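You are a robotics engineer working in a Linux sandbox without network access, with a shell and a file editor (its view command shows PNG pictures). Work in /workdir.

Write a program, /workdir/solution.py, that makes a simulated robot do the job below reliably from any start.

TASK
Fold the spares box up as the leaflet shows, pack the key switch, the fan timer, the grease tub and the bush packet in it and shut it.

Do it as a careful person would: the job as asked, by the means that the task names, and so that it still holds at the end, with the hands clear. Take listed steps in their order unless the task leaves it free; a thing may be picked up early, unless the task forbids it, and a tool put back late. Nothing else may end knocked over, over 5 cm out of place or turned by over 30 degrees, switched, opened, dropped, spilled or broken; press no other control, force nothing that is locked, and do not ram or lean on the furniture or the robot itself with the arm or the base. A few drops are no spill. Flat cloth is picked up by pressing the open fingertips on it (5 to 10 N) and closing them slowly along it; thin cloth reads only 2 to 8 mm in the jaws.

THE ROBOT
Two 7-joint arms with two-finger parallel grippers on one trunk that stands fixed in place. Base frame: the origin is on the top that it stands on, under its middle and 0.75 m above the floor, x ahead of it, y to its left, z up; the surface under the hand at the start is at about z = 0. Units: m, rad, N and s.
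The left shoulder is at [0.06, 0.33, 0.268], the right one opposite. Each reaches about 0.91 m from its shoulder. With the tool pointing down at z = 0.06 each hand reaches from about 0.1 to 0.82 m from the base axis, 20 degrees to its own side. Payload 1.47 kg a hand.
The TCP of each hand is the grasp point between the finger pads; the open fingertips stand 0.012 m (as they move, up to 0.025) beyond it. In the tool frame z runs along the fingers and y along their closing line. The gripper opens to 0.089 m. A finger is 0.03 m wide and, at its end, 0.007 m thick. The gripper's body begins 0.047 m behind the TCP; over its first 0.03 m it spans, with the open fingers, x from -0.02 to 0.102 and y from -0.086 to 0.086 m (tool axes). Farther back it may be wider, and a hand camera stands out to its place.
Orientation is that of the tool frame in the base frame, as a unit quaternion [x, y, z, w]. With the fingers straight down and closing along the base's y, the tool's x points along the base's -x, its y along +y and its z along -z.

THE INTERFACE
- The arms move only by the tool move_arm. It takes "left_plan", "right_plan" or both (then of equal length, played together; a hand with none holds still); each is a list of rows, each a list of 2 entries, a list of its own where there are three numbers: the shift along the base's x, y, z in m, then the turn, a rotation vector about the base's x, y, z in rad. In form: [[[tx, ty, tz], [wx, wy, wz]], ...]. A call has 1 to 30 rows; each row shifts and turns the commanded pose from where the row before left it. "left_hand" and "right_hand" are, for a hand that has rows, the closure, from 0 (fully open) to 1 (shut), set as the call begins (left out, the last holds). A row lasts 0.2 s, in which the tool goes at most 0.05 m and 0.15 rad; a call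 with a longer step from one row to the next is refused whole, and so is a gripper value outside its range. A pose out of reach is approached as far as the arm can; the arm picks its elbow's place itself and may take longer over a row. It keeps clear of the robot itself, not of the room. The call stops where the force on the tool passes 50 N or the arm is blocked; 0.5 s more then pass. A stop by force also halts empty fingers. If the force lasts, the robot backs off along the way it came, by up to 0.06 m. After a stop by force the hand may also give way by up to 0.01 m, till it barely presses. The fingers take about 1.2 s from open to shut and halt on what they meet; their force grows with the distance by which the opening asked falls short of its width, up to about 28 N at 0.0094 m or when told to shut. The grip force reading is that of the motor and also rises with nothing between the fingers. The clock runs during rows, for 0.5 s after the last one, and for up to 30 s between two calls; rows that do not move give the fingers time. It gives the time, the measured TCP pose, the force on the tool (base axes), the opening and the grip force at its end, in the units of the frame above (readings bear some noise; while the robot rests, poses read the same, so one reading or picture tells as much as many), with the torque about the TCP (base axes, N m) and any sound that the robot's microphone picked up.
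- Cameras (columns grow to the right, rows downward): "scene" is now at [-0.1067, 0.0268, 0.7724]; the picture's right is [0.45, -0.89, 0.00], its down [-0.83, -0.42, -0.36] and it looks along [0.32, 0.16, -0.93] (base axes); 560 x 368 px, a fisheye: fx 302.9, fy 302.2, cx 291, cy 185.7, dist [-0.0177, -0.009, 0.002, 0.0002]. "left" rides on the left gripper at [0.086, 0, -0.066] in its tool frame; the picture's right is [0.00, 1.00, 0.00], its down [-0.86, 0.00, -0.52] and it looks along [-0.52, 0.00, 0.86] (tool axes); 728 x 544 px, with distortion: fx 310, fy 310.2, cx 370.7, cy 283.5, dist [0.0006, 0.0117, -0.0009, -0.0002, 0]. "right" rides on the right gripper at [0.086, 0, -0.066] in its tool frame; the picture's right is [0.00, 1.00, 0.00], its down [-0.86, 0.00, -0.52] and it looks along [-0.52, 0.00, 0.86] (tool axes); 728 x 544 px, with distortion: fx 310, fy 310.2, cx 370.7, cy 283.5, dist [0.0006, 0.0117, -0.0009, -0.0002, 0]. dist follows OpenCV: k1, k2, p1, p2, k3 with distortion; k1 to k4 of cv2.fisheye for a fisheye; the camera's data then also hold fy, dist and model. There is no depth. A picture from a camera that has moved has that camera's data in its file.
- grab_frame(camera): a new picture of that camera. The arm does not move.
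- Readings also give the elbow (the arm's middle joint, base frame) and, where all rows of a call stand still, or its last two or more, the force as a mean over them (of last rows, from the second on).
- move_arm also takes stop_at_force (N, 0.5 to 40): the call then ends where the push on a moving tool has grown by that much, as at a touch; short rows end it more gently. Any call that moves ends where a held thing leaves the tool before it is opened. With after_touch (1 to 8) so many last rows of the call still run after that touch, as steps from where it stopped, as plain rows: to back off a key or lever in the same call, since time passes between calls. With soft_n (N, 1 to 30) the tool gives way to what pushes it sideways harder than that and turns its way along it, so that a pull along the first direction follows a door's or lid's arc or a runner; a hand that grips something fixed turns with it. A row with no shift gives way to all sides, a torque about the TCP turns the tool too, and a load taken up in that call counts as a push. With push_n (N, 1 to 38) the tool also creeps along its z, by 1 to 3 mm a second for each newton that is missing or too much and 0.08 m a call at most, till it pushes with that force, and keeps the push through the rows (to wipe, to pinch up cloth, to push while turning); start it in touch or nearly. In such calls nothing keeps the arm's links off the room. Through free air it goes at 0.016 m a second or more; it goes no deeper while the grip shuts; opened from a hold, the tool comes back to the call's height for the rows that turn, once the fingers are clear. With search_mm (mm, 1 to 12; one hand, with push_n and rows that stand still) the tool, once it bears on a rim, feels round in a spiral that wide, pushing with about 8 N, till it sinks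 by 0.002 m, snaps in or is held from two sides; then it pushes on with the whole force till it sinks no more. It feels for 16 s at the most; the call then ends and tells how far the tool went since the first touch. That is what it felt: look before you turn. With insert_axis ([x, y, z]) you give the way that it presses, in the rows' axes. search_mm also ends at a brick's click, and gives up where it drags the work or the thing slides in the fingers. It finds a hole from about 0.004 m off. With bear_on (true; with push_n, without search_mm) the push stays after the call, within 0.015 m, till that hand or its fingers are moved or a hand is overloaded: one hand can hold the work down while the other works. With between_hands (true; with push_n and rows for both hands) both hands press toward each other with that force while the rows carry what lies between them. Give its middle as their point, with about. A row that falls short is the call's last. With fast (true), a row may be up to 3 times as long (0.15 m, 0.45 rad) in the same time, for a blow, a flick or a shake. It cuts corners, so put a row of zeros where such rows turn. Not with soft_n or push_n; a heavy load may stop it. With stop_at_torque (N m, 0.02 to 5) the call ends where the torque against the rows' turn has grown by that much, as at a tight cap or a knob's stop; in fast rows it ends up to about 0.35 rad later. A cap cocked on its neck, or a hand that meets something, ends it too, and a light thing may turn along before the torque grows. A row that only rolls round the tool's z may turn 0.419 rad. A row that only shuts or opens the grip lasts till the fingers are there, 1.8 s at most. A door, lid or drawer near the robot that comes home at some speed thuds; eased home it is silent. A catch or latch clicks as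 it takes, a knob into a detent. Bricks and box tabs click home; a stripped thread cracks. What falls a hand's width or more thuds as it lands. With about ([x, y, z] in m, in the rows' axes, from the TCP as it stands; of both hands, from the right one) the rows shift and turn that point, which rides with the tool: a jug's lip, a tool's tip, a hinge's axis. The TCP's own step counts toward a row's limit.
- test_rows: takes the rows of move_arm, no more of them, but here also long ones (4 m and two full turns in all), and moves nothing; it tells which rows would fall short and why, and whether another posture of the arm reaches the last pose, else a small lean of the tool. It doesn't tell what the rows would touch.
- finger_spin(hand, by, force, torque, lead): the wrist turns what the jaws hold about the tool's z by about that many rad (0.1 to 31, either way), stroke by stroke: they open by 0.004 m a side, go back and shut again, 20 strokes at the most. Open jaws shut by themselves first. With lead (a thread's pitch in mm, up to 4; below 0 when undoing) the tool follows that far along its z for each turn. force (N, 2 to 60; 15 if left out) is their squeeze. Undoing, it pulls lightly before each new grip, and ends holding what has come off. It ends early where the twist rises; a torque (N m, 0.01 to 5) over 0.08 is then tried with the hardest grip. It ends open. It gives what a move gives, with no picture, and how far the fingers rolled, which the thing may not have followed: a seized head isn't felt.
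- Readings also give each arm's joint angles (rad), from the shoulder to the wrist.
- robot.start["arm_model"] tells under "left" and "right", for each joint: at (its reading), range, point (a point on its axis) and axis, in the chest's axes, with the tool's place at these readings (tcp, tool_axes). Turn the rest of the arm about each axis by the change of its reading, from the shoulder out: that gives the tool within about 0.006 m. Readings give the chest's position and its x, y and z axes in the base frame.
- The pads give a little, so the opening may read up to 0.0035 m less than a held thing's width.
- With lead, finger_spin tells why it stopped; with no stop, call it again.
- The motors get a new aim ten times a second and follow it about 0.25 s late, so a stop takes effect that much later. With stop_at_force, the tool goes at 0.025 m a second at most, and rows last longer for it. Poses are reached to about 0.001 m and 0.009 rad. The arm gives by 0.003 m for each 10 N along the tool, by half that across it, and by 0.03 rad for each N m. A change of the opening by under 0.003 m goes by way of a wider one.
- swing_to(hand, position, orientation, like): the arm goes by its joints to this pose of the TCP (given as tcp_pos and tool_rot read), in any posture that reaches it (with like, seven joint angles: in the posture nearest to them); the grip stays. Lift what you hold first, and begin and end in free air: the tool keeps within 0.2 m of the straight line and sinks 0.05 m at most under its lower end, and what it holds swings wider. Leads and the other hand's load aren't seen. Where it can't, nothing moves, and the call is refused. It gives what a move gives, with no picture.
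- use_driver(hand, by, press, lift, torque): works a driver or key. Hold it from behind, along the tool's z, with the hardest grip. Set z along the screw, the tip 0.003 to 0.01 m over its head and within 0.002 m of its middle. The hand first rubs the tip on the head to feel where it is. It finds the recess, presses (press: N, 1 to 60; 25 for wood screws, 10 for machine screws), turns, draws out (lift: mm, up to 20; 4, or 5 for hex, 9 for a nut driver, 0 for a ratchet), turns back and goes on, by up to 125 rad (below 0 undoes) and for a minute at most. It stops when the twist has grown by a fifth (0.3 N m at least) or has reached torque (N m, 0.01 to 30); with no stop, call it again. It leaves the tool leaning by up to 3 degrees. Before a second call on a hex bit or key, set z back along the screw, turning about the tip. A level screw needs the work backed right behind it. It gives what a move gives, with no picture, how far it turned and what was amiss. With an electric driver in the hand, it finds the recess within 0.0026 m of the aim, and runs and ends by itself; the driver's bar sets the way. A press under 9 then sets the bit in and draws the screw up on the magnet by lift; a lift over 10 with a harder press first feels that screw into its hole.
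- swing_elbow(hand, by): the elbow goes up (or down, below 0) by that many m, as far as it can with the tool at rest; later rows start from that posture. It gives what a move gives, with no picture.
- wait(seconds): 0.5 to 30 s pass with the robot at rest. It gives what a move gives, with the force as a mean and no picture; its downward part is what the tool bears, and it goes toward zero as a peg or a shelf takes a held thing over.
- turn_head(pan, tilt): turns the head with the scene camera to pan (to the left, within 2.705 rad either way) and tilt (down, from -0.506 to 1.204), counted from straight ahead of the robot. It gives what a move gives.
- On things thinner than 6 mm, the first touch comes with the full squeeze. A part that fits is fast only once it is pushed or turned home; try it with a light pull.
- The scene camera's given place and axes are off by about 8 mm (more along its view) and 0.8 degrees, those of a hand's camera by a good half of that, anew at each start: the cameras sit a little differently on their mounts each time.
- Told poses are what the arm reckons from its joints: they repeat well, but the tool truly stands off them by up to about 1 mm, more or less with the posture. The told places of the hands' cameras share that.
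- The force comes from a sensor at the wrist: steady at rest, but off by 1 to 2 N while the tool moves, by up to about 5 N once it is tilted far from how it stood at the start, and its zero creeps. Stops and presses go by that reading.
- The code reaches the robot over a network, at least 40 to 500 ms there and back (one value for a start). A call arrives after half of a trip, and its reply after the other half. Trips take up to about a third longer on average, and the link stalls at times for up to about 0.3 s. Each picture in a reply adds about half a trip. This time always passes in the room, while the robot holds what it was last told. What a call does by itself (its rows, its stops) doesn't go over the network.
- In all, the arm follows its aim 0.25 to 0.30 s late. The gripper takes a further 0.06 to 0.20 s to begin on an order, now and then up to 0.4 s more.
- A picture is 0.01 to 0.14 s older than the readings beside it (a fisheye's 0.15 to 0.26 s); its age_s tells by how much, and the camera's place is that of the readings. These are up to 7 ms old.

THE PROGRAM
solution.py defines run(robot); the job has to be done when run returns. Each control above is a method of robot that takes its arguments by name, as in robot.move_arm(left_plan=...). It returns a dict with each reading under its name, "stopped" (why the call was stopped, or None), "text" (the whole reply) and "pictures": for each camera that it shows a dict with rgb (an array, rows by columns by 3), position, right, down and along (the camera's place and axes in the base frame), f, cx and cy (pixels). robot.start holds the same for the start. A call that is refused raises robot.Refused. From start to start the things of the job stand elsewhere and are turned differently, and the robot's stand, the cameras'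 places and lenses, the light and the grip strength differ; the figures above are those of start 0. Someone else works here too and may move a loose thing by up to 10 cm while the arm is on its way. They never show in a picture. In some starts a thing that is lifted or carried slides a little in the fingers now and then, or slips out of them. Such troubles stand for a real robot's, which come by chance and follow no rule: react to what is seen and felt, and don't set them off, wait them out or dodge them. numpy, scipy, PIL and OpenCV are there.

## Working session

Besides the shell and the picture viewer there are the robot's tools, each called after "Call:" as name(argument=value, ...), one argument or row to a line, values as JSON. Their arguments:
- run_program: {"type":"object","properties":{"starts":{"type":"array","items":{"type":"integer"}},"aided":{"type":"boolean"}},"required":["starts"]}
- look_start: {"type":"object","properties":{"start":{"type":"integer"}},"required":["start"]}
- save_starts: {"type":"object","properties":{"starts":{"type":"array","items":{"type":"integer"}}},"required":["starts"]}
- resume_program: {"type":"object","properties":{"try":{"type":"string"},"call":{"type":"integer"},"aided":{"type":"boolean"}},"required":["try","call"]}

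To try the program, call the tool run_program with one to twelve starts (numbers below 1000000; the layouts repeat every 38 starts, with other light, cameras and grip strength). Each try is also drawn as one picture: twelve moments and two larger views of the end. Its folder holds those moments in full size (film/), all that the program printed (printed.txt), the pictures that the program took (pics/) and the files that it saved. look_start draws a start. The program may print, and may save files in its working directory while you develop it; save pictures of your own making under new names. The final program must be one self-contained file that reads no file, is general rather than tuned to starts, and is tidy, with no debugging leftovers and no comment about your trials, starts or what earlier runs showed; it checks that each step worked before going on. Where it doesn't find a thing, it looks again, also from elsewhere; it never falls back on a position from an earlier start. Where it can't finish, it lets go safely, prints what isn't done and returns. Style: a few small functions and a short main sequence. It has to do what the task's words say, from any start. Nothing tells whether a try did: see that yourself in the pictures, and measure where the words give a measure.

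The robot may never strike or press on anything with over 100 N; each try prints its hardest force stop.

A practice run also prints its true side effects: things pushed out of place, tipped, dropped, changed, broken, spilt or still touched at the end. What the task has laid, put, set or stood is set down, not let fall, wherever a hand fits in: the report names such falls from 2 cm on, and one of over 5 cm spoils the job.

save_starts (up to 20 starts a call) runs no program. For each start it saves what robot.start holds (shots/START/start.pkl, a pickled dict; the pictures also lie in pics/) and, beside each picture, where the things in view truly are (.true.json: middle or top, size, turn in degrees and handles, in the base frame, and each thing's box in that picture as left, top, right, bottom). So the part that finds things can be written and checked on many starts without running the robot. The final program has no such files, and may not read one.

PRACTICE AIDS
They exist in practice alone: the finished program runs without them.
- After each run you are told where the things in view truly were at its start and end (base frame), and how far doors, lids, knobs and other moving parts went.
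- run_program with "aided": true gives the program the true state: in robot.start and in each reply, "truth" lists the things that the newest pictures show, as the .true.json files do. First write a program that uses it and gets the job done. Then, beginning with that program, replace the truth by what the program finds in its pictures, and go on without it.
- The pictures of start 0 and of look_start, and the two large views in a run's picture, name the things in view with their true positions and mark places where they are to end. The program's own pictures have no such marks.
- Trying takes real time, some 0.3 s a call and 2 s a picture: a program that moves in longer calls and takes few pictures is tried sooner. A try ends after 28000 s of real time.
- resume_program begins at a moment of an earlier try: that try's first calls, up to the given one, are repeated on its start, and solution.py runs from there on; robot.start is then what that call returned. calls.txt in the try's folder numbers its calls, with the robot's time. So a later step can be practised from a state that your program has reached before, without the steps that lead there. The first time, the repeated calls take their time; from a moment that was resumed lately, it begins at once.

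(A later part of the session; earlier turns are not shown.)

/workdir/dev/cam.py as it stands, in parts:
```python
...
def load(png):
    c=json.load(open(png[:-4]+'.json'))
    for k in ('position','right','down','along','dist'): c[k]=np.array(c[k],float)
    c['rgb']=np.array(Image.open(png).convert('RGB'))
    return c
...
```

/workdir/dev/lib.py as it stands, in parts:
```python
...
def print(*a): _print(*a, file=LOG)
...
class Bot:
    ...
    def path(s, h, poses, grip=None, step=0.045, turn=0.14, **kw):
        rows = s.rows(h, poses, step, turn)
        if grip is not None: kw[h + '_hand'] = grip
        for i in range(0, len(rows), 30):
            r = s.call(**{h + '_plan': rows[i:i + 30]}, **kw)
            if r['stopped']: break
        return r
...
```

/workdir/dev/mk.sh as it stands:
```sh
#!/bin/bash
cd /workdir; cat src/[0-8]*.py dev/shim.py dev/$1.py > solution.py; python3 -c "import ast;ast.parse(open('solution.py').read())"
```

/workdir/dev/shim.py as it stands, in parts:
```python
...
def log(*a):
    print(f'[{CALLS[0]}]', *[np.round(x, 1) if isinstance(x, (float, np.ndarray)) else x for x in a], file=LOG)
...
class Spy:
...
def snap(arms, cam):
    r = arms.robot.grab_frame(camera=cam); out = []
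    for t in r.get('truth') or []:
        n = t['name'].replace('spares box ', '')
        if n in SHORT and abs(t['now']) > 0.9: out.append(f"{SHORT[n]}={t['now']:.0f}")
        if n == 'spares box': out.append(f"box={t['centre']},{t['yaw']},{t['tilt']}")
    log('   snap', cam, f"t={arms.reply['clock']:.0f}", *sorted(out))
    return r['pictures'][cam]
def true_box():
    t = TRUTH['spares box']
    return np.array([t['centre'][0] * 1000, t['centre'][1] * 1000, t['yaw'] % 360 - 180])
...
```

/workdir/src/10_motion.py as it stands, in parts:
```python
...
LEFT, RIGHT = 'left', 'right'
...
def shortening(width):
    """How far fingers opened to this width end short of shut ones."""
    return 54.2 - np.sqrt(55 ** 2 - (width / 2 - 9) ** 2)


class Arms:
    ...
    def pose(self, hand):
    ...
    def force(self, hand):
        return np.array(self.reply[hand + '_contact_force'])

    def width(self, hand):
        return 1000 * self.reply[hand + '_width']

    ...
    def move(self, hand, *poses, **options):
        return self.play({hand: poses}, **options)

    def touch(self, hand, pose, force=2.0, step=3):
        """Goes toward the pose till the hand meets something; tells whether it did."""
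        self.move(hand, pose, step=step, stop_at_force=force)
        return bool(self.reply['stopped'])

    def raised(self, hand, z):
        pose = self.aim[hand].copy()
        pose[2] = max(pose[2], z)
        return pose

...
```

Call:
run_program(
  starts=[2,0,3,8],
  aided=true,
)

```text
start 2: the program ran to its end; ended at 129 s after 67 calls; force stops 0; side effects: none; picture: runs/015_start2/film.png
truly, at the start (base frame, m): spares box middle [0.274, -0.196, 0.002], turned 178.0 degrees; key switch middle [0.286, 0.229, 0.022], turned -137.0 degrees; spares box inside top [0.274, -0.197, 0.003], turned 178.0 degrees; fan timer middle [0.358, 0.173, 0.024], turned -137.0 degrees; grease tub middle [0.291, 0.105, 0.022], turned -137.0 degrees; bush packet middle [0.218, 0.159, 0.019], turned -47.0 degrees; spares tray middle [0.294, 0.168, 0.007], turned -137.0 degrees; fan vane middle [0.442, -0.05, 0.655], turned 0.0 degrees; spares box inner wall middle [0.28, -0.05, 0.002], turned to 0.0 degrees (shut 90.0, open 0.0); spares box wall top middle [0.279, -0.075, 0.002], turned to -0.0 degrees (shut 90.0, open 0.0); fan vane middle [0.442, -0.12, 0.655], turned 0.0 degrees; spares box front wall middle [0.278, -0.101, 0.002], turned to -0.0 degrees (shut 90.0, open 0.0); fan vane middle [0.442, 0.02, 0.655], turned 0.0 degrees; spares box left front ear middle [0.387, -0.104, 0.002], turned to -0.0 degrees (shut 90.0, open 0.0); rim cap middle [0.442, 0.09, 0.645], turned -90.0 degrees; fan vane middle [0.442, -0.19, 0.655], turned 0.0 degrees
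truly, at the end (base frame, m): spares box middle [0.274, -0.196, 0.002], turned 178.0 degrees; key switch middle [0.286, 0.229, 0.022], turned -137.0 degrees; spares box inside top [0.274, -0.197, 0.003], turned 178.0 degrees; fan timer middle [0.358, 0.173, 0.024], turned -137.0 degrees; grease tub middle [0.291, 0.105, 0.022], turned -137.0 degrees; bush packet middle [0.218, 0.159, 0.019], turned -47.0 degrees; spares box inner wall middle [0.28, -0.05, 0.002], turned to 0.0 degrees (shut 90.0, open 0.0); spares tray middle [0.294, 0.168, 0.007], turned -137.0 degrees; spares box wall top middle [0.279, -0.075, 0.002], turned to -0.0 degrees (shut 90.0, open 0.0); spares box right front ear middle [0.169, -0.094, 0.002], turned to -0.0 degrees (shut 90.0, open 0.0); spares box front wall middle [0.278, -0.101, 0.002], turned to -0.0 degrees (shut 90.0, open 0.0); spares box left front ear middle [0.387, -0.104, 0.002], turned to -0.0 degrees (shut 90.0, open 0.0); spares box right side middle [0.165, -0.191, 0.002], turned to 0.0 degrees (shut 90.0, open 0.0); spares box left side middle [0.383, -0.2, 0.002], turned to 0.0 degrees (shut 90.0, open 0.0); spares box right back ear middle [0.161, -0.284, 0.002], turned to 0.0 degrees (shut 90.0, open 0.0); spares box back wall middle [0.27, -0.29, 0.002], turned to -0.0 degrees (shut 90.0, open 0.0)
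truly, parts that move: spares box inner wall turns from 90 (shut) to 0 (open) degrees: 0 at the start, 0 to 0 on the way, 0 at the end; spares box wall top turns from 90 (shut) to 0 (open) degrees: -0 at the start, -0 to -0 on the way, -0 at the end; spares box front wall turns from 90 (shut) to 0 (open) degrees: -0 at the start, -0 to -0 on the way, -0 at the end; spares box left front ear turns from 90 (shut) to 0 (open) degrees: -0 at the start, -0 to -0 on the way, -0 at the end; spares box left side turns from 90 (shut) to 0 (open) degrees: 0 at the start, 0 to 0 on the way, 0 at the end; spares box right front ear turns from 90 (shut) to 0 (open) degrees: -0 at the start, -0 to -0 on the way, -0 at the end; spares box right side turns from 90 (shut) to 0 (open) degrees: 0 at the start, 0 to 0 on the way, 0 at the end; spares box back wall turns from 90 (shut) to 0 (open) degrees: -0 at the start, -0 to -0 on the way, -0 at the end

start 0: the program ran to its end; ended at 137 s after 72 calls; force stops 0; side effects: none; picture: runs/015_start0/film.png
truly, at the start (base frame, m): spares box middle [0.213, -0.179, 0.002], turned 167.0 degrees; key switch middle [0.248, 0.241, 0.022], turned -175.0 degrees; spares box inside top [0.213, -0.18, 0.003], turned 167.0 degrees; fan timer middle [0.271, 0.153, 0.024], turned -175.0 degrees; grease tub middle [0.176, 0.139, 0.022], turned -175.0 degrees; bush packet middle [0.152, 0.228, 0.019], turned -85.0 degrees; box leaflet middle [0.591, -0.155, 0.133], turned -86.0 degrees; spares box left front ear middle [0.341, -0.109, 0.002], turned to -0.0 degrees (shut 90.0, open 0.0); spares box left side middle [0.319, -0.203, 0.002], turned to 0.0 degrees (shut 90.0, open 0.0); spares box inner wall middle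 [0.246, -0.037, 0.002], turned to 0.0 degrees (shut 90.0, open 0.0); spares box wall top middle [0.24, -0.062, 0.002], turned to -0.0 degrees (shut 90.0, open 0.0); spares box front wall middle [0.234, -0.087, 0.002], turned to -0.0 degrees (shut 90.0, open 0.0); spares tray middle [0.217, 0.188, 0.007], turned -175.0 degrees; spares box left back ear middle [0.298, -0.295, 0.002], turned to 0.0 degrees (shut 90.0, open 0.0); rim cap middle [0.442, 0.235, 0.645], turned -90.0 degrees; rim cap middle [0.442, 0.28, 0.645], turned -90.0 degrees
truly, at the end (base frame, m): spares box middle [0.213, -0.179, 0.002], turned 167.0 degrees; key switch middle [0.248, 0.241, 0.022], turned -175.0 degrees; spares box inside top [0.213, -0.18, 0.003], turned 167.0 degrees; fan timer middle [0.271, 0.153, 0.024], turned -175.0 degrees; grease tub middle [0.176, 0.139, 0.022], turned -175.0 degrees; bush packet middle [0.152, 0.228, 0.019], turned -85.0 degrees; spares box inner wall middle [0.246, -0.037, 0.002], turned to 0.0 degrees (shut 90.0, open 0.0); spares box right front ear middle [0.129, -0.06, 0.002], turned to -0.0 degrees (shut 90.0, open 0.0); spares box left front ear middle [0.341, -0.109, 0.002], turned to -0.0 degrees (shut 90.0, open 0.0); spares box wall top middle [0.24, -0.062, 0.002], turned to -0.0 degrees (shut 90.0, open 0.0); spares tray middle [0.217, 0.188, 0.007], turned -175.0 degrees; spares box front wall middle [0.234, -0.087, 0.002], turned to -0.0 degrees (shut 90.0, open 0.0); spares box right side middle [0.107, -0.154, 0.002], turned to 0.0 degrees (shut 90.0, open 0.0); spares box left side middle [0.319, -0.203, 0.002], turned to 0.0 degrees (shut 90.0, open 0.0); box leaflet middle [0.591, -0.155, 0.133], turned -86.0 degrees; spares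 box right back ear middle [0.086, -0.245, 0.002], turned to 0.0 degrees (shut 90.0, open 0.0)
truly, parts that move: spares box left front ear turns from 90 (shut) to 0 (open) degrees: -0 at the start, -0 to -0 on the way, -0 at the end; spares box left side turns from 90 (shut) to 0 (open) degrees: 0 at the start, 0 to 0 on the way, 0 at the end; spares box inner wall turns from 90 (shut) to 0 (open) degrees: 0 at the start, 0 to 0 on the way, 0 at the end; spares box wall top turns from 90 (shut) to 0 (open) degrees: -0 at the start, -0 to -0 on the way, -0 at the end; spares box front wall turns from 90 (shut) to 0 (open) degrees: -0 at the start, -0 to -0 on the way, -0 at the end; spares box left back ear turns from 90 (shut) to 0 (open) degrees: 0 at the start, 0 to 0 on the way, 0 at the end; spares box right front ear turns from 90 (shut) to 0 (open) degrees: -0 at the start, -0 to -0 on the way, -0 at the end; spares box right side turns from 90 (shut) to 0 (open) degrees: 0 at the start, 0 to 0 on the way, 0 at the end

start 3: the program ran to its end; ended at 95 s after 78 calls; force stops 0; side effects: none; picture: runs/015_start3/film.png
truly, at the start (base frame, m): spares box middle [0.221, -0.109, 0.002], turned 142.0 degrees; key switch middle [0.323, 0.34, 0.022], turned 168.0 degrees; spares box inside top [0.22, -0.111, 0.003], turned 142.0 degrees; fan timer middle [0.319, 0.249, 0.024], turned 168.0 degrees; grease tub middle [0.225, 0.264, 0.022], turned 168.0 degrees; bush packet middle [0.228, 0.356, 0.019], turned -102.0 degrees; spares box inner wall middle [0.311, 0.005, 0.002], turned to 0.0 degrees (shut 90.0, open 0.0); spares tray middle [0.279, 0.298, 0.007], turned 168.0 degrees; spares box left front ear middle [0.366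, -0.101, 0.002], turned to -0.0 degrees (shut 90.0, open 0.0); spares box wall top middle [0.295, -0.015, 0.002], turned to -0.0 degrees (shut 90.0, open 0.0); box leaflet middle [0.577, -0.153, 0.133], turned -88.0 degrees; spares box front wall middle [0.279, -0.035, 0.002], turned to -0.0 degrees (shut 90.0, open 0.0); fan vane middle [0.442, -0.02, 0.655], turned 0.0 degrees; fan vane middle [0.442, 0.05, 0.655], turned 0.0 degrees; spares box left side middle [0.307, -0.177, 0.002], turned to 0.0 degrees (shut 90.0, open 0.0); fan vane middle [0.442, -0.09, 0.655], turned 0.0 degrees
truly, at the end (base frame, m): spares box middle [0.221, -0.109, 0.002], turned 142.0 degrees; key switch middle [0.323, 0.34, 0.022], turned 168.0 degrees; spares box inside top [0.22, -0.111, 0.003], turned 142.0 degrees; fan timer middle [0.319, 0.249, 0.024], turned 168.0 degrees; grease tub middle [0.225, 0.264, 0.022], turned 168.0 degrees; spares box front wall middle [0.279, -0.035, 0.002], turned to -0.0 degrees (shut 90.0, open 0.0); spares box wall top middle [0.295, -0.015, 0.002], turned to -0.0 degrees (shut 90.0, open 0.0); spares box right front ear middle [0.195, 0.034, 0.002], turned to -0.0 degrees (shut 90.0, open 0.0); spares box inner wall middle [0.311, 0.005, 0.002], turned to 0.0 degrees (shut 90.0, open 0.0); spares box right side middle [0.135, -0.042, 0.002], turned to 0.0 degrees (shut 90.0, open 0.0); spares box left front ear middle [0.366, -0.101, 0.002], turned to -0.0 degrees (shut 90.0, open 0.0); spares box left side middle [0.307, -0.177, 0.002], turned to 0.0 degrees (shut 90.0, open 0.0); spares box back wall middle [0.163, -0.183, 0.002], turned to -0.0 degrees (shut 90.0, open 0.0); spares box right back ear middle [0.077, -0.116, 0.002], turned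 to 0.0 degrees (shut 90.0, open 0.0); spares tray middle [0.279, 0.298, 0.007], turned 168.0 degrees; spares box left back ear middle [0.249, -0.25, 0.002], turned to 0.0 degrees (shut 90.0, open 0.0)
truly, parts that move: spares box inner wall turns from 90 (shut) to 0 (open) degrees: 0 at the start, 0 to 0 on the way, 0 at the end; spares box left front ear turns from 90 (shut) to 0 (open) degrees: -0 at the start, -0 to -0 on the way, -0 at the end; spares box wall top turns from 90 (shut) to 0 (open) degrees: -0 at the start, -0 to -0 on the way, -0 at the end; spares box front wall turns from 90 (shut) to 0 (open) degrees: -0 at the start, -0 to -0 on the way, -0 at the end; spares box left side turns from 90 (shut) to 0 (open) degrees: 0 at the start, 0 to 0 on the way, 0 at the end; spares box right front ear turns from 90 (shut) to 0 (open) degrees: -0 at the start, -0 to -0 on the way, -0 at the end; spares box right side turns from 90 (shut) to 0 (open) degrees: 0 at the start, 0 to 0 on the way, 0 at the end; spares box left back ear turns from 90 (shut) to 0 (open) degrees: 0 at the start, 0 to 0 on the way, 0 at the end

start 8: the program ran to its end; ended at 151 s after 67 calls; force stops 0; side effects: none; picture: runs/015_start8/film.png
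truly, at the start (base frame, m): spares box middle [0.224, -0.205, 0.002], turned 161.0 degrees; key switch middle [0.228, 0.234, 0.022], turned -82.0 degrees; spares box inside top [0.224, -0.207, 0.003], turned 161.0 degrees; fan timer middle [0.315, 0.261, 0.024], turned -82.0 degrees; grease tub middle [0.334, 0.168, 0.022], turned -82.0 degrees; bush packet middle [0.247, 0.138, 0.019], turned 8.0 degrees; box leaflet middle [0.601, -0.227, 0.133], turned -86.0 degrees; spares box left front ear middle [0.359, -0.149, 0.002], turned to -0.0 degrees (shut 90.0, open 0.0); spares box left side middle [0.327, -0.241, 0.002], turned to 0.0 degrees (shut 90.0, open 0.0); spares box inner wall middle [0.271, -0.067, 0.002], turned to 0.0 degrees (shut 90.0, open 0.0); spares box wall top middle [0.263, -0.091, 0.002], turned to -0.0 degrees (shut 90.0, open 0.0); spares box front wall middle [0.255, -0.116, 0.002], turned to -0.0 degrees (shut 90.0, open 0.0); spares tray middle [0.283, 0.206, 0.007], turned -82.0 degrees; rim cap middle [0.442, 0.18, 0.645], turned -90.0 degrees; rim cap middle [0.442, 0.135, 0.645], turned -90.0 degrees; rim cap middle [0.442, 0.09, 0.645], turned -90.0 degrees
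truly, at the end (base frame, m): spares box middle [0.224, -0.205, 0.002], turned 161.0 degrees; key switch middle [0.228, 0.234, 0.022], turned -82.0 degrees; spares box inside top [0.224, -0.207, 0.003], turned 161.0 degrees; fan timer middle [0.315, 0.261, 0.024], turned -82.0 degrees; grease tub middle [0.334, 0.168, 0.022], turned -82.0 degrees; bush packet middle [0.247, 0.138, 0.019], turned 8.0 degrees; spares tray middle [0.283, 0.206, 0.007], turned -82.0 degrees; spares box right front ear middle [0.152, -0.078, 0.002], turned to -0.0 degrees (shut 90.0, open 0.0); spares box inner wall middle [0.271, -0.067, 0.002], turned to 0.0 degrees (shut 90.0, open 0.0); spares box wall top middle [0.263, -0.091, 0.002], turned to -0.0 degrees (shut 90.0, open 0.0); spares box front wall middle [0.255, -0.116, 0.002], turned to -0.0 degrees (shut 90.0, open 0.0); spares box right side middle [0.121, -0.17, 0.002], turned to 0.0 degrees (shut 90.0, open 0.0); spares box left front ear middle [0.359, -0.149, 0.002], turned to -0.0 degrees (shut 90.0, open 0.0); spares box left side middle [0.327, -0.241, 0.002], turned to 0.0 degrees (shut 90.0, open 0.0); spares box right back ear middle [0.091, -0.258, 0.002], turned to 0.0 degrees (shut 90.0, open 0.0); spares box back wall middle [0.193, -0.294, 0.002], turned to -0.0 degrees (shut 90.0, open 0.0)
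truly, parts that move: spares box left front ear turns from 90 (shut) to 0 (open) degrees: -0 at the start, -0 to -0 on the way, -0 at the end; spares box left side turns from 90 (shut) to 0 (open) degrees: 0 at the start, 0 to 0 on the way, 0 at the end; spares box inner wall turns from 90 (shut) to 0 (open) degrees: 0 at the start, 0 to 0 on the way, 0 at the end; spares box wall top turns from 90 (shut) to 0 (open) degrees: -0 at the start, -0 to -0 on the way, -0 at the end; spares box front wall turns from 90 (shut) to 0 (open) degrees: -0 at the start, -0 to -0 on the way, -0 at the end; spares box right front ear turns from 90 (shut) to 0 (open) degrees: -0 at the start, -0 to -0 on the way, -0 at the end; spares box right side turns from 90 (shut) to 0 (open) degrees: 0 at the start, 0 to 0 on the way, 0 at the end; spares box back wall turns from 90 (shut) to 0 (open) degrees: -0 at the start, -0 to -0 on the way, -0 at the end
```

```bash
cd /workdir && cat > dev/probe_data.py <<'EOF'
import json,glob,re,numpy as np
def data(pat='runs/015_*'):
    out=[]
    for d in sorted(glob.glob('/workdir/'+pat)):
        raw={r['call']:r for r in map(json.loads,open(d+'/raw.txt'))}
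        msg={}
        for l in open(d+'/log.txt'):
            m=re.match(r'\[(\d+)\]\s+> (.*)',l)
            if m: msg.setdefault(int(m[1]),[]).append(m[2])
        for c,r in raw.items(): out.append((d,c,r,' '.join(msg.get(c,[]))))
    return out
if __name__=='__main__':
    np.set_printoptions(precision=2,suppress=True,linewidth=200)
    n=0
    for d,c,r,m in data():
        if 'other arm' in m and d.endswith(('t2','t8')):
            L=np.array(r['left_tcp_pos'])*1e3; R=np.array(r['right_tcp_pos'])*1e3
            print(d[-2:],c,L[:2].round(),R[:2].round(),int(np.linalg.norm(L-R)),int(np.degrees(np.arctan2(*(L-R)[1::-1]))),np.array(r['left_joint angles'])[[2,4]],np.array(r['right_joint angles'])[[2,4]],m[:5],'blocked' in m)
EOF
python3 dev/probe_data.py
```

```text
t2 4 [309.  11.] [400. -19.] 95 161 [ 0.37 -0.01] [ 1.06 -0.39] left  False
t2 6 [197.  50.] [286.  19.] 94 161 [0.46 0.24] [ 1.3  -0.15] right False
t2 10 [ 322. -148.] [ 339. -244.] 97 100 [ 0.45 -0.2 ] [0.58 0.45] left  False
t2 12 [277. -40.] [ 307. -138.] 102 106 [ 0.47 -0.07] [0.83 0.54] right False
t2 16 [ 292. -120.] [ 376. -227.] 135 128 [ 0.46 -0.21] [0.73 0.27] left  False
t2 18 [256. -59.] [ 317. -144.] 104 125 [ 0.49 -0.08] [0.88 0.44] right False
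t2 22 [318.  63.] [421.  72.] 104 -174 [0.32 0.05] [ 0.9  -0.56] left  False
t2 24 [208.  58.] [302.  61.] 94 -178 [0.46 0.22] [ 1.36 -0.76] right False
t2 28 [276.  96.] [180.  88.] 96 4 [ 2.14 -0.55] [ 1.28 -0.48] left  False
t2 30 [399. 110.] [269.  98.] 130 5 [ 1.59 -0.36] [ 1.11 -0.56] right False
t2 34 [317.  47.] [247. -27.] 101 46 [ 1.87 -0.28] [ 1.96 -0.61] left  False
t2 36 [402. 124.] [327.  52.] 103 43 [ 1.68 -0.35] [ 1.16 -0.55] right False
t2 40 [332. 106.] [365.  14.] 96 109 [ 2.07 -0.54] [ 1.24 -0.58] left  False
t2 42 [316. 224.] [345. 127.] 101 107 [ 2.15 -0.78] [ 1.05 -0.68] right False
t2 46 [307.  34.] [198.  24.] 109 5 [ 1.87 -0.28] [ 2.04 -0.2 ] left  False
t2 48 [410.  58.] [296.  44.] 114 7 [ 1.2  -0.41] [2.04 0.31] right False
t2 52 [285.  64.] [366.   6.] 99 144 [ 2.22 -0.43] [ 1.24 -0.52] left  False
t2 54 [187. 140.] [272.  76.] 106 143 [ 2.51 -0.55] [ 1.22 -0.53] right False
t2 58 [318. 129.] [233.  94.] 91 22 [ 2.02 -0.57] [ 1.14 -0.48] left  False
t2 60 [420. 198.] [331. 154.] 99 26 [ 1.72 -0.64] [ 0.91 -0.61] right False
t2 64 [300.  60.] [209.  59.] 90 0 [ 1.74 -1.11] [1.81 0.15] left  False
t2 66 [421.  68.] [330.  64.] 91 2 [ 1.58 -1.14] [2.08 0.49] right False
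t8 4 [291.  97.] [196.  66.] 99 17 [-0.81 -0.33] [ 0.77 -0.09] left  False
t8 6 [400. 124.] [275.  88.] 129 16 [-1.04 -0.16] [ 0.67 -0.21] right False
t8 10 [ 291. -108.] [ 339. -192.] 96 119 [-0.6  0.2] [0.23 0.15] left  False
t8 12 [244.   2.] [285. -83.] 94 115 [-0.65 -0.1 ] [0.47 0.23] right False
t8 16 [311.  84.] [277.  -7.] 97 69 [-0.99 -0.35] [0.63 0.04] left  False
t8 18 [342. 193.] [310.  99.] 98 71 [-1.02 -0.63] [ 0.61 -0.28] right False
t8 22 [236. -64.] [145. -75.] 91 7 [ 1.3  -0.43] [0.68 0.47] left  False
t8 24 [352. -32.] [257. -48.] 96 9 [ 1.16 -0.53] [0.65 0.17] right False
t8 28 [274. -65.] [ 355. -118.] 97 147 [2.14 0.27] [0.37 0.1 ] left  False
t8 30 [175.   3.] [252. -49.] 92 145 [ 2.24 -0.41] [0.54 0.27] right False
t8 34 [241. -12.] [179. -86.] 96 50 [ 1.81 -0.28] [0.61 0.43] left  False
t8 36 [310.  84.] [246.   5.] 101 51 [ 1.94 -0.64] [0.75 0.07] right False
t8 40 [315.  77.] [412.  71.] 97 176 [ 1.9 -0.7] [ 0.55 -0.29] left  False
t8 42 [200. 116.] [297.  98.] 98 169 [ 2.27 -0.76] [ 0.61 -0.21] right False
t8 46 [252. -17.] [194. -96.] 97 53 [ 1.75 -0.15] [0.59 0.48] left  False
t8 48 [313.  89.] [254.   5.] 102 54 [ 1.95 -0.62] [0.76 0.11] right False
t8 52 [ 285. -101.] [ 206. -179.] 110 44 [2.11 0.46] [0.5  0.46] left  False
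t8 54 [351. -28.] [ 276. -104.] 107 45 [2.05 0.44] [0.64 0.34] right False
t8 58 [236. 118.] [206.  35.] 88 70 [ 2.16 -0.81] [0.9 0.1] left  False
t8 60 [292. 229.] [254. 139.] 98 67 [ 2.08 -0.94] [ 0.77 -0.37] right False
t8 64 [240. 103.] [197.  15.] 97 63 [ 2.21 -0.6 ] [0.93 0.22] left  False
t8 66 [285. 204.] [243. 116.] 98 64 [ 2.18 -0.82] [ 0.88 -0.36] right False
```

```bash
cd /workdir && cat > dev/fk.py <<'EOF'
import pickle, numpy as np
from scipy.spatial.transform import Rotation as Rot
S=pickle.load(open('/workdir/shots/2/start.pkl','rb')); AM=S['arm_model']
def fk(h,q):
    m=AM[h]; J=m['joints'] if isinstance(m,dict) and 'joints' in m else m
    R=np.eye(3); t=np.zeros(3); pts=[]; ax=[]
    for j,a in zip(J,q):
        p=R@np.array(j['point'])+t; w=R@np.array(j['axis']); w/=np.linalg.norm(w)
        pts.append(p+[0,0,.268]); ax.append(w)
        D=Rot.from_rotvec(w*(a-j['at'])).as_matrix(); R=D@R; t=D@(t-p)+p
    return np.array(pts),np.array(ax)
if __name__=='__main__':
    print(AM['left'])
    np.set_printoptions(precision=3,suppress=True,linewidth=200)
    import sys; sys.path.insert(0,'dev'); from probe_data import data; import kin
    for d,c,r,m in data():
        if 'other arm' in m and d.endswith(('t8',)) and c%3==0:
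            s=''
            for h in ('left','right'):
                p,a=fk(h,r[h+'_joint angles']); k=kin.arm(h,np.array(r[h+'_tcp_pos']),Rot.from_quat(r[h+'_tool_rot']).as_matrix())
                s+=f" {h[0]} q{np.round(r[h+'_joint angles'][:3],1)} dE{(np.array(r[h+'_elbow'])-k['E'])*1e3//1} dW{(p[5]-k['W'])*1e3//1}"
            print(c,s)
EOF
python3 dev/fk.py
```

```text
{'at': [1.15244, -0.53494, -0.98908, 2.2705, -0.4688, 1.224, -2.73615], 'range': [[-3.05433, 3.05433], [-2.02458, 2.05949], [-3.05433, 3.05433], [-0.05236, 3.15905], [-3.05433, 3.05433], [-1.65806, 3.10669], [-3.05433, 3.05433]], 'point': [[0.06, 0.33, 0.0], [0.06, 0.33, 0.0], [-0.0007, 0.4665, 0.2521], [0.0495, 0.4616, 0.2668], [0.3809, 0.3576, 0.2154], [0.3809, 0.3576, 0.2154], [0.4508, 0.3276, 0.1184]], 'axis': [[0.0, 0.0, -1.0], [0.9138, 0.4062, 0.0], [0.2071, -0.4658, -0.8603], [0.2101, 0.88, -0.426], [-0.8643, 0.3708, 0.3398], [0.3939, 0.9192, -0.0012], [0.0004, 0.0012, 1.0]], 'slides': [False, False, False, False, False, False, False], 'tcp': [0.4507, 0.3274, -0.0314], 'tool_axes': [[-1.0, -0.0005, 0.0004], [-0.0005, 1.0, -0.0012], [-0.0004, -0.0012, -1.0]]}Traceback (most recent call last):
  File "/workdir/dev/fk.py", line 20, in <module>
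    p,a=fk(h,r[h+'_joint angles']); k=kin.arm(h,np.array(r[h+'_tcp_pos']),Rot.from_quat(r[h+'_tool_rot']).as_matrix())
        ~~^^^^^^^^^^^^^^^^^^^^^^^^
  File "/workdir/dev/fk.py", line 8, in fk
    p=R@np.array(j['point'])+t; w=R@np.array(j['axis']); w/=np.linalg.norm(w)
                 ~^^^^^^^^^
TypeError: string indices must be integers, not 'str'
```

```bash
cd /workdir && python3 - <<'EOF'
s=open('dev/fk.py').read()
s=s.replace("J=m['joints'] if isinstance(m,dict) and 'joints' in m else m","J=[dict(at=a,point=p,axis=x) for a,p,x in zip(m['at'],m['point'],m['axis'])]").replace("    print(AM['left'])\n","")
open('dev/fk.py','w').write(s)
EOF
python3 dev/fk.py
```

```text
6  l q[ 1.6 -0.1 -1. ] dE[ 9. 15. -1.] dW[ 3.  4. -1.] r q[0.4 0.2 0.7] dE[ 35. -19.  -3.] dW[10. -5.  0.]
12  l q[ 1.7 -0.1 -0.6] dE[17.  9. -1.] dW[ 5.  2. -1.] r q[ 0.4 -0.3  0.5] dE[-25.  23.  -3.] dW[-7.  7.  0.]
18  l q[ 1.4 -0.5 -1. ] dE[ 58. 114. -30.] dW[22. 28. -1.] r q[0.5 0.3 0.6] dE[ 40. -23.  -4.] dW[12. -6.  0.]
24  l q[-0.2  0.4  1.2] dE[ 80.  63. -20.] dW[24. 13. -1.] r q[ 0.3 -0.2  0.7] dE[-33.  23.  -3.] dW[-10.   7.  -1.]
30  l q[-1.   0.3  2.2] dE[67. 22. -9.] dW[21.  3.  0.] r q[ 0.4 -0.2  0.5] dE[-29.  21.  -2.] dW[-8.  6.  0.]
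36  l q[-1.2  0.5  1.9] dE[ 89.  85. -27.] dW[29. 17.  0.] r q[ 0.3 -0.1  0.7] dE[-22.  11.  -1.] dW[-7.  3. -1.]
42  l q[-1.4  0.8  2.3] dE[135.  77. -44.] dW[39. 10.  0.] r q[0.5 0.3 0.6] dE[ 41. -24.  -5.] dW[12. -7. -1.]
48  l q[-1.2  0.5  1.9] dE[ 87.  85. -27.] dW[28. 18.  0.] r q[ 0.3 -0.1  0.8] dE[-21.  11.  -2.] dW[-7.  4.  0.]
54  l q[-1.2 -0.3  2.1] dE[-64. -53. -13.] dW[-17. -18.   0.] r q[ 0.2 -0.4  0.6] dE[-46.  44.  -7.] dW[-12.  13.  -1.]
60  l q[-1.8  1.   2.1] dE[101. 193. -97.] dW[35. 38. -1.] r q[0.4 0.4 0.8] dE[ 65. -27. -10.] dW[19. -6. -1.]
66  l q[-1.8  0.8  2.2] dE[ 97. 151. -61.] dW[33. 31. -1.] r q[0.3 0.3 0.9] dE[ 65. -26. -10.] dW[19. -6.  0.]
```

```bash
cd /workdir && cat > dev/e7.py <<'EOF'

def run(robot):
    arms = Arms(Spy(robot)); A = np.array
    def show(t): log(t, arms.force(RIGHT), arms.pose(RIGHT), arms.width(RIGHT), str(arms.reply['right_joint angles']), arms.reply['clock'])
    show('start')
    p = arms.pose(RIGHT); p[2] -= 4.5; arms.aim[RIGHT] = p
    q = p + A([18, 8, 0, 2, 0, 0])
    arms.move(RIGHT, q, step=12); show('drag')
    for w in (89, 60, 40):
        arms.move(RIGHT, arms.raised(RIGHT, 15))
        arms.aim[RIGHT] = arms.pose(RIGHT)
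        z = -shortening(w)
        arms.move(RIGHT, A([280, -190, z + 9, 0, 0, 0]), *[A([280, -190, z + 9, 0, 0, 0])] * 4, width=w)
        arms.touch(RIGHT, A([280, -190, z - 4, 0, 0, 0])); show('touch')
        p = arms.pose(RIGHT); p[2] -= 4
        arms.move(RIGHT, p); show('press')
        for d in ([20, 0], [0, -20], [-20, 0], [0, 20]):
            p = p + A([*d, 0, 0, 0, 0])
            arms.move(RIGHT, p, step=10); show(str(d))
        snap(arms, RIGHT)
EOF
dev/mk.sh e7
```

```text
(no output)
```

Call:
resume_program(
  try="014_start2",
  call=5,
  aided=true,
)

```text
start 2: the program ran to its end; ended at 42 s after 28 calls; force stops 3, the hardest at 50 N; side effects: spares box is still touched; picture: runs/016_start2/film.png
truly, at the start (base frame, m): spares box middle [0.274, -0.196, 0.002], turned 178.0 degrees; key switch middle [0.286, 0.229, 0.022], turned -137.0 degrees; spares box inside top [0.274, -0.197, 0.003], turned 178.0 degrees; fan timer middle [0.358, 0.173, 0.024], turned -137.0 degrees; grease tub middle [0.291, 0.105, 0.022], turned -137.0 degrees; bush packet middle [0.218, 0.159, 0.019], turned -47.0 degrees; spares tray middle [0.294, 0.168, 0.007], turned -137.0 degrees; fan vane middle [0.442, -0.05, 0.655], turned 0.0 degrees; spares box inner wall middle [0.28, -0.05, 0.002], turned to 0.0 degrees (shut 90.0, open 0.0); spares box wall top middle [0.279, -0.075, 0.002], turned to -0.0 degrees (shut 90.0, open 0.0); fan vane middle [0.442, -0.12, 0.655], turned 0.0 degrees; spares box front wall middle [0.278, -0.101, 0.002], turned to -0.0 degrees (shut 90.0, open 0.0); fan vane middle [0.442, 0.02, 0.655], turned 0.0 degrees; spares box left front ear middle [0.387, -0.104, 0.002], turned to -0.0 degrees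 (shut 90.0, open 0.0); rim cap middle [0.442, 0.09, 0.645], turned -90.0 degrees; fan vane middle [0.442, -0.19, 0.655], turned 0.0 degrees
truly, at the end (base frame, m): spares box middle [0.28, -0.182, 0.002], turned 177.0 degrees; key switch middle [0.286, 0.229, 0.022], turned -137.0 degrees; spares box inside top [0.28, -0.184, 0.003], turned 177.0 degrees; fan timer middle [0.358, 0.173, 0.024], turned -137.0 degrees; grease tub middle [0.291, 0.105, 0.022], turned -137.0 degrees; bush packet middle [0.218, 0.159, 0.019], turned -47.0 degrees; spares box back wall middle [0.275, -0.276, 0.002], turned to 0.1 degrees (shut 90.0, open 0.0); spares box front wall middle [0.286, -0.088, 0.002], turned to -0.0 degrees (shut 90.0, open 0.0); spares box left side middle [0.389, -0.188, 0.002], turned to 0.3 degrees (shut 90.0, open 0.0); spares box right side middle [0.171, -0.176, 0.002], turned to 0.3 degrees (shut 90.0, open 0.0); spares box wall top middle [0.287, -0.062, 0.002], turned to -0.0 degrees (shut 90.0, open 0.0); spares box left back ear middle [0.384, -0.282, 0.002], turned to 0.4 degrees (shut 90.0, open 0.0); spares box right back ear middle [0.166, -0.269, 0.002], turned to 0.4 degrees (shut 90.0, open 0.0); spares box left front ear middle [0.395, -0.091, 0.002], turned to 0.3 degrees (shut 90.0, open 0.0); spares box right front ear middle [0.177, -0.079, 0.002], turned to 0.3 degrees (shut 90.0, open 0.0); spares box inner wall middle [0.288, -0.037, 0.002], turned to -0.0 degrees (shut 90.0, open 0.0)
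truly, parts that move: spares box inner wall turns from 90 (shut) to 0 (open) degrees: 0 at the start, 0 to 0 on the way, -0 at the end; spares box wall top turns from 90 (shut) to 0 (open) degrees: -0 at the start, -0 to -0 on the way, -0 at the end; spares box front wall turns from 90 (shut) to 0 (open) degrees: -0 at the start, -0 to 0.3 on the way, -0 at the end; spares box left front ear turns from 90 (shut) to 0 (open) degrees: -0 at the start, -0 to 0.3 on the way, 0.3 at the end; spares box left side turns from 90 (shut) to 0 (open) degrees: 0 at the start, 0 to 0.3 on the way, 0.3 at the end; spares box back wall turns from 90 (shut) to 0 (open) degrees: -0 at the start, -0 to 0.1 on the way, 0.1 at the end; spares box left back ear turns from 90 (shut) to 0 (open) degrees: 0 at the start, 0 to 0.4 on the way, 0.4 at the end; spares box right side turns from 90 (shut) to 0 (open) degrees: 0 at the start, 0 to 0.3 on the way, 0.3 at the end
```

```bash
cd /workdir && cat runs/016_start2/log.txt
```

```text
[0] start [-2.3 -4.  12.3] [ 275.2 -195.6   -8.9   -2.4    0.     0.1] 89.1 [-0.028, -0.208, 0.721, 2.995, 0.428, 0.332, 0.318] 10.5
[1]   > stopped in row 2 (right hand): the force on the tool passed its limit at 50 N (the readings are from after the stop); the commanded pose is now the measured one
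[1] drag [ 0.  -0.1  2. ] [ 277.7 -194.    -8.6   -2.1   -0.1    0. ] 88.9 [-0.037, -0.201, 0.723, 2.988, 0.415, 0.328, 0.319] 11.7
[4] touch [-0.3 -0.3  1.3] [ 280.4 -189.1   -8.5    0.1    0.2    0.2] 88.9 [-0.052, -0.182, 0.733, 2.969, 0.374, 0.337, 0.318] 15.7
[5] press [-2.8 -1.4 12.6] [ 280.9 -188.5   -8.9    0.1    0.1    0.2] 89.1 [-0.056, -0.176, 0.737, 2.969, 0.367, 0.328, 0.323] 16.5
[6] [20, 0] [-3.4 -0.3  8.3] [ 300.6 -189.1  -10.5    0.1    0.2    0.5] 90.9 [-0.154, -0.108, 0.749, 2.916, 0.222, 0.318, 0.379] 17.8
[7]   > stopped in row 3 (right hand): the held thing left the tool; the commanded pose is now the measured one
[7] [0, -20] [-0.3  0.6  1.8] [ 303.5 -205.4   -9.     0.2   -0.1   -0.5] 89.1 [-0.133, -0.136, 0.686, 2.941, 0.302, 0.314, 0.257] 19.4
[8] [-20, 0] [3.8 0.1 8.5] [ 284.3 -207.    -8.8    0.2   -0.1   -0. ] 89.1 [-0.058, -0.197, 0.681, 2.993, 0.394, 0.325, 0.236] 20.6
[9] [0, 20] [ 0.1 -3.6  9.2] [ 280.8 -189.8   -9.4    0.1    0.2    0.7] 89.5 [-0.065, -0.175, 0.742, 2.967, 0.342, 0.333, 0.342] 21.9
[10]    snap right t=22 box=[0.282, -0.19, 0.002],177.0,0
[13] touch [-0.1  0.1  0.7] [ 281.  -189.8    0.5   -0.3   -0.    -0.1] 60.1 [-0.014, -0.237, 0.703, 2.971, 0.422, 0.382, 0.286] 26.1
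[14] press [-4.2 -1.1 11.7] [ 281.1 -189.3   -0.4   -0.3    0.     0.1] 61.2 [-0.019, -0.232, 0.709, 2.969, 0.414, 0.379, 0.295] 27.0
[15] [20, 0] [-4.4 -0.3 10.4] [ 301.2 -189.2   -1.3   -0.2    0.1   -0.1] 62.0 [-0.103, -0.162, 0.714, 2.916, 0.309, 0.365, 0.318] 28.3
[16] [0, -20] [0.7 3.7 9.8] [ 303.7 -207.4   -0.3   -0.1   -0.3   -0.6] 61.2 [-0.096, -0.188, 0.654, 2.944, 0.351, 0.358, 0.223] 29.7
[17] [-20, 0] [ 2.6 -0.4  9.7] [ 284.7 -208.6   -0.2   -0.2   -0.5   -0.1] 60.7 [-0.023, -0.255, 0.653, 2.998, 0.426, 0.37, 0.218] 31.0
[18] [0, 20] [ 0.1 -3.7  9.3] [ 281.6 -190.9   -0.3   -0.3   -0.1    0.5] 61.2 [-0.023, -0.232, 0.707, 2.969, 0.394, 0.379, 0.305] 32.3
[19]    snap right t=32 box=[0.282, -0.187, 0.002],177.0,0
[20]   > stopped in row 1 (right hand): the held thing left the tool; the commanded pose is now the measured one
[22] touch [0.2 0.  0.8] [ 280.1 -190.3    3.5   -0.2   -0.    -0. ] 40.0 [0.002, -0.257, 0.689, 2.972, 0.424, 0.401, 0.283] 36.7
[23] press [-4.2 -0.9 12.6] [ 280.1 -190.     3.1   -0.2    0.     0.1] 40.7 [-0.002, -0.253, 0.693, 2.971, 0.419, 0.4, 0.29] 37.6
[24]   > stopped in row 2 (right hand): the force on the tool passed its limit at 50 N (the readings are from after the stop); the commanded pose is now the measured one
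[24] [20, 0] [-0.2 -0.3  1.9] [ 280.9 -190.1    3.4   -0.2   -0.    -0. ] 40.0 [0.0, -0.255, 0.689, 2.971, 0.421, 0.401, 0.284] 38.5
[25]   > stopped in row 3 (right hand): the force on the tool passed its limit at 50 N (the readings are from after the stop); the commanded pose is now the measured one
[25] [0, -20] [-0.5 -0.6  1.7] [ 294.2 -202.5    3.3   -0.1    0.1   -0. ] 40.0 [-0.054, -0.23, 0.658, 2.955, 0.374, 0.396, 0.244] 39.9
[26] [-20, 0] [2.9 1.5 8.1] [ 283.7 -208.5    2.9   -0.1   -0.3   -0.3] 40.5 [-0.003, -0.276, 0.632, 3.0, 0.438, 0.393, 0.206] 40.9
[27] [0, 20] [-1.3 -4.7 12.4] [ 280.8 -191.1    2.8   -0.2    0.     0.3] 41.1 [-0.005, -0.251, 0.693, 2.971, 0.403, 0.4, 0.298] 42.2
[28]    snap right t=42 box=[0.28, -0.182, 0.002],177.0,0
```

```bash
cd /workdir && cat > dev/e7.py <<'EOF'

def run(robot):
    arms = Arms(Spy(robot)); A = np.array
    arms.move(RIGHT, arms.raised(RIGHT, 15))
    for name, w, deep, step, opt in (('closed', 0, 4, 10, {}), ('closed push', 0, 0, 10, dict(push_n=12)), ('open push', 70, 0, 10, dict(push_n=12)), ('open light push', 70, 0, 10, dict(push_n=6)),
                              ('open slow', 70, 4, 3, {}), ('open light', 70, 2, 10, {})):
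        arms.move(RIGHT, arms.raised(RIGHT, 15)); snap(arms, RIGHT); b = true_box()
        arms.aim[RIGHT] = arms.pose(RIGHT)
        z = -shortening(w)
        arms.move(RIGHT, *[A([*b[:2], z + 9, 0, 0, 0])] * 6, width=w)
        arms.touch(RIGHT, A([*b[:2], z - 4, 0, 0, 0]))
        p = arms.pose(RIGHT); p[2] -= deep
        arms.move(RIGHT, p, p, p, **opt); out = []
        for d in ([30, 0], [0, -30], [-30, 0], [0, 30]) * 2:
            p = p + A([*d, 0, 0, 0, 0])
            if opt: p[2] = arms.aim[RIGHT][2]
            ok = arms.move(RIGHT, p, step=step, **opt); out.append(f"{'' if ok else 'X'}{arms.force(RIGHT).round().astype(int)}")
        log(name, *out, arms.pose(RIGHT))
    arms.move(RIGHT, arms.raised(RIGHT, 15)); snap(arms, RIGHT)
EOF
dev/mk.sh e7
```

```text
(no output)
```

Call:
resume_program(
  try="014_start2",
  call=5,
  aided=true,
)

```text
start 2: the program ran to its end; ended at 127 s after 81 calls; force stops 10, the hardest at 52 N; side effects: none; picture: runs/017_start2/film.png
truly, at the start (base frame, m): spares box middle [0.274, -0.196, 0.002], turned 178.0 degrees; key switch middle [0.286, 0.229, 0.022], turned -137.0 degrees; spares box inside top [0.274, -0.197, 0.003], turned 178.0 degrees; fan timer middle [0.358, 0.173, 0.024], turned -137.0 degrees; grease tub middle [0.291, 0.105, 0.022], turned -137.0 degrees; bush packet middle [0.218, 0.159, 0.019], turned -47.0 degrees; spares tray middle [0.294, 0.168, 0.007], turned -137.0 degrees; fan vane middle [0.442, -0.05, 0.655], turned 0.0 degrees; spares box inner wall middle [0.28, -0.05, 0.002], turned to 0.0 degrees (shut 90.0, open 0.0); spares box wall top middle [0.279, -0.075, 0.002], turned to -0.0 degrees (shut 90.0, open 0.0); fan vane middle [0.442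, -0.12, 0.655], turned 0.0 degrees; spares box front wall middle [0.278, -0.101, 0.002], turned to -0.0 degrees (shut 90.0, open 0.0); fan vane middle [0.442, 0.02, 0.655], turned 0.0 degrees; spares box left front ear middle [0.387, -0.104, 0.002], turned to -0.0 degrees (shut 90.0, open 0.0); rim cap middle [0.442, 0.09, 0.645], turned -90.0 degrees; fan vane middle [0.442, -0.19, 0.655], turned 0.0 degrees
truly, at the end (base frame, m): spares box middle [0.271, -0.139, 0.002], turned 176.0 degrees; key switch middle [0.286, 0.229, 0.022], turned -137.0 degrees; spares box inside top [0.271, -0.141, 0.003], turned 176.0 degrees; fan timer middle [0.358, 0.173, 0.024], turned -137.0 degrees; grease tub middle [0.291, 0.105, 0.022], turned -137.0 degrees; bush packet middle [0.218, 0.159, 0.019], turned -47.0 degrees; spares box back wall middle [0.265, -0.233, 0.002], turned to 0.0 degrees (shut 90.0, open 0.0); spares box front wall middle [0.277, -0.045, 0.002], turned to 0.1 degrees (shut 90.0, open 0.0); spares box right side middle [0.162, -0.132, 0.002], turned to 0.4 degrees (shut 90.0, open 0.0); spares box left side middle [0.38, -0.146, 0.002], turned to 0.4 degrees (shut 90.0, open 0.0); spares box wall top middle [0.279, -0.019, 0.002], turned to -0.0 degrees (shut 90.0, open 0.0); spares box right back ear middle [0.156, -0.225, 0.002], turned to 0.5 degrees (shut 90.0, open 0.0); spares box left back ear middle [0.374, -0.24, 0.002], turned to 0.6 degrees (shut 90.0, open 0.0); spares box right front ear middle [0.169, -0.035, 0.002], turned to 0.2 degrees (shut 90.0, open 0.0); spares box left front ear middle [0.386, -0.05, 0.002], turned to 0.3 degrees (shut 90.0, open 0.0); spares box inner wall middle [0.281, 0.006, 0.002], turned to -0.0 degrees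 (shut 90.0, open 0.0)
truly, parts that move: spares box inner wall turns from 90 (shut) to 0 (open) degrees: 0 at the start, 0 to 0 on the way, -0 at the end; spares box wall top turns from 90 (shut) to 0 (open) degrees: -0 at the start, -0 to -0 on the way, -0 at the end; spares box front wall turns from 90 (shut) to 0 (open) degrees: -0 at the start, -0 to 0.4 on the way, 0.1 at the end; spares box left front ear turns from 90 (shut) to 0 (open) degrees: -0 at the start, -0 to 0.3 on the way, 0.3 at the end; spares box left side turns from 90 (shut) to 0 (open) degrees: 0 at the start, 0 to 0.4 on the way, 0.4 at the end; spares box back wall turns from 90 (shut) to 0 (open) degrees: -0 at the start, -0 to 0.1 on the way, 0 at the end; spares box left back ear turns from 90 (shut) to 0 (open) degrees: 0 at the start, 0 to 0.6 on the way, 0.6 at the end; spares box right side turns from 90 (shut) to 0 (open) degrees: 0 at the start, 0 to 0.4 on the way, 0.4 at the end
```

```bash
cd /workdir && cut -c1-200 runs/017_start2/log.txt
```

```text
[3]    snap right t=12 box=[0.275, -0.195, 0.002],177.0,0
[7]   > stopped in row 4 (right hand): the force on the tool passed its limit at 50 N (the readings are from after the stop); the commanded pose is now the measured one
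[10]   > stopped in row 4 (right hand): the force on the tool passed its limit at 50 N (the readings are from after the stop); the commanded pose is now the measured one
[11]   > stopped in row 4 (right hand): the force on the tool passed its limit at 50 N (the readings are from after the stop); the commanded pose is now the measured one
[12]   > stopped in row 3 (right hand): the force on the tool passed its limit at 50 N (the readings are from after the stop); the commanded pose is now the measured one
[14] closed X[-1  0  1] [-2  4 11] [ 3 -1 10] X[0 0 2] X[0 0 1] X[0 0 1] [4 0 9] [-1 -6 13] [ 275.2 -196.1    3.3    0.2    0.1    0.3]
[16]    snap right t=29 box=[0.275, -0.183, 0.002],177.0,0
[20]   > stopped in row 3 (right hand): the force on the tool passed its limit at 50 N (the readings are from after the stop); the commanded pose is now the measured one
[21]   > stopped in row 3 (right hand): the force on the tool passed its limit at 50 N (the readings are from after the stop); the commanded pose is now the measured one
[23]   > stopped in row 3 (right hand): the force on the tool passed its limit at 50 N (the readings are from after the stop); the commanded pose is now the measured one
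[24]   > stopped in row 3 (right hand): the force on the tool passed its limit at 52 N (the readings are from after the stop); the commanded pose is now the measured one
[25]   > stopped in row 3 (right hand): the force on the tool passed its limit at 50 N (the readings are from after the stop); the commanded pose is now the measured one
[27] closed push X[0 0 2] X[0 0 2] [ 1  5 12] X[0 0 0] X[0 0 1] X[-1  0  1] [ 3  4 12] [ 0 -4 10] [ 271.5 -186.8    3.3   -0.2   -0.1    0.5]
[29]    snap right t=45 box=[0.267, -0.181, 0.002],178.0,0
[36]   > stopped in row 3 (right hand): the force on the tool passed its limit at 50 N (the readings are from after the stop); the commanded pose is now the measured one
[40] open push [-3  0  8] [-3  5 16] [3 1 8] X[-2  0  6] [-2 -3  9] [ 0  5 12] [4 0 8] [-1 -3 10] [ 264.4 -182.7   -7.9   -0.1    0.3    0.8]
[41]   > stopped in row 1 (right hand): the held thing left the tool; the commanded pose is now the measured one
[42]    snap right t=62 box=[0.267, -0.17, 0.002],178.0,0
[53] open light push [-2  0  5] [-1  1  7] [2 0 6] [ 0 -2  5] [-2  0  6] [-1  3  6] [2 0 5] [ 0 -3  7] [ 266.3 -171.9   -2.5   -0.1    0.     0.5]
[55]    snap right t=80 box=[0.264, -0.16, 0.002],178.0,0
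[66] open slow [-3  0  8] [0 4 8] [ 2  0 11] [ 0 -4 10] [-3  0  7] [0 4 9] [3 1 7] [ 0 -4 10] [ 265.2 -161.5   -2.9   -0.3    0.2    0.6]
[67]   > stopped in row 1 (right hand): the held thing left the tool; the commanded pose is now the measured one
[68]    snap right t=109 box=[0.27, -0.143, 0.002],176.0,0
[79] open light [-2  0  6] [0 3 6] [3 0 5] [ 0 -3  6] [-3  0  6] [0 3 6] [3 0 6] [-1 -3  7] [ 269.6 -143.5   -2.7   -0.1   -0.1    0.5]
[81]    snap right t=127 box=[0.271, -0.139, 0.002],176.0,0
```

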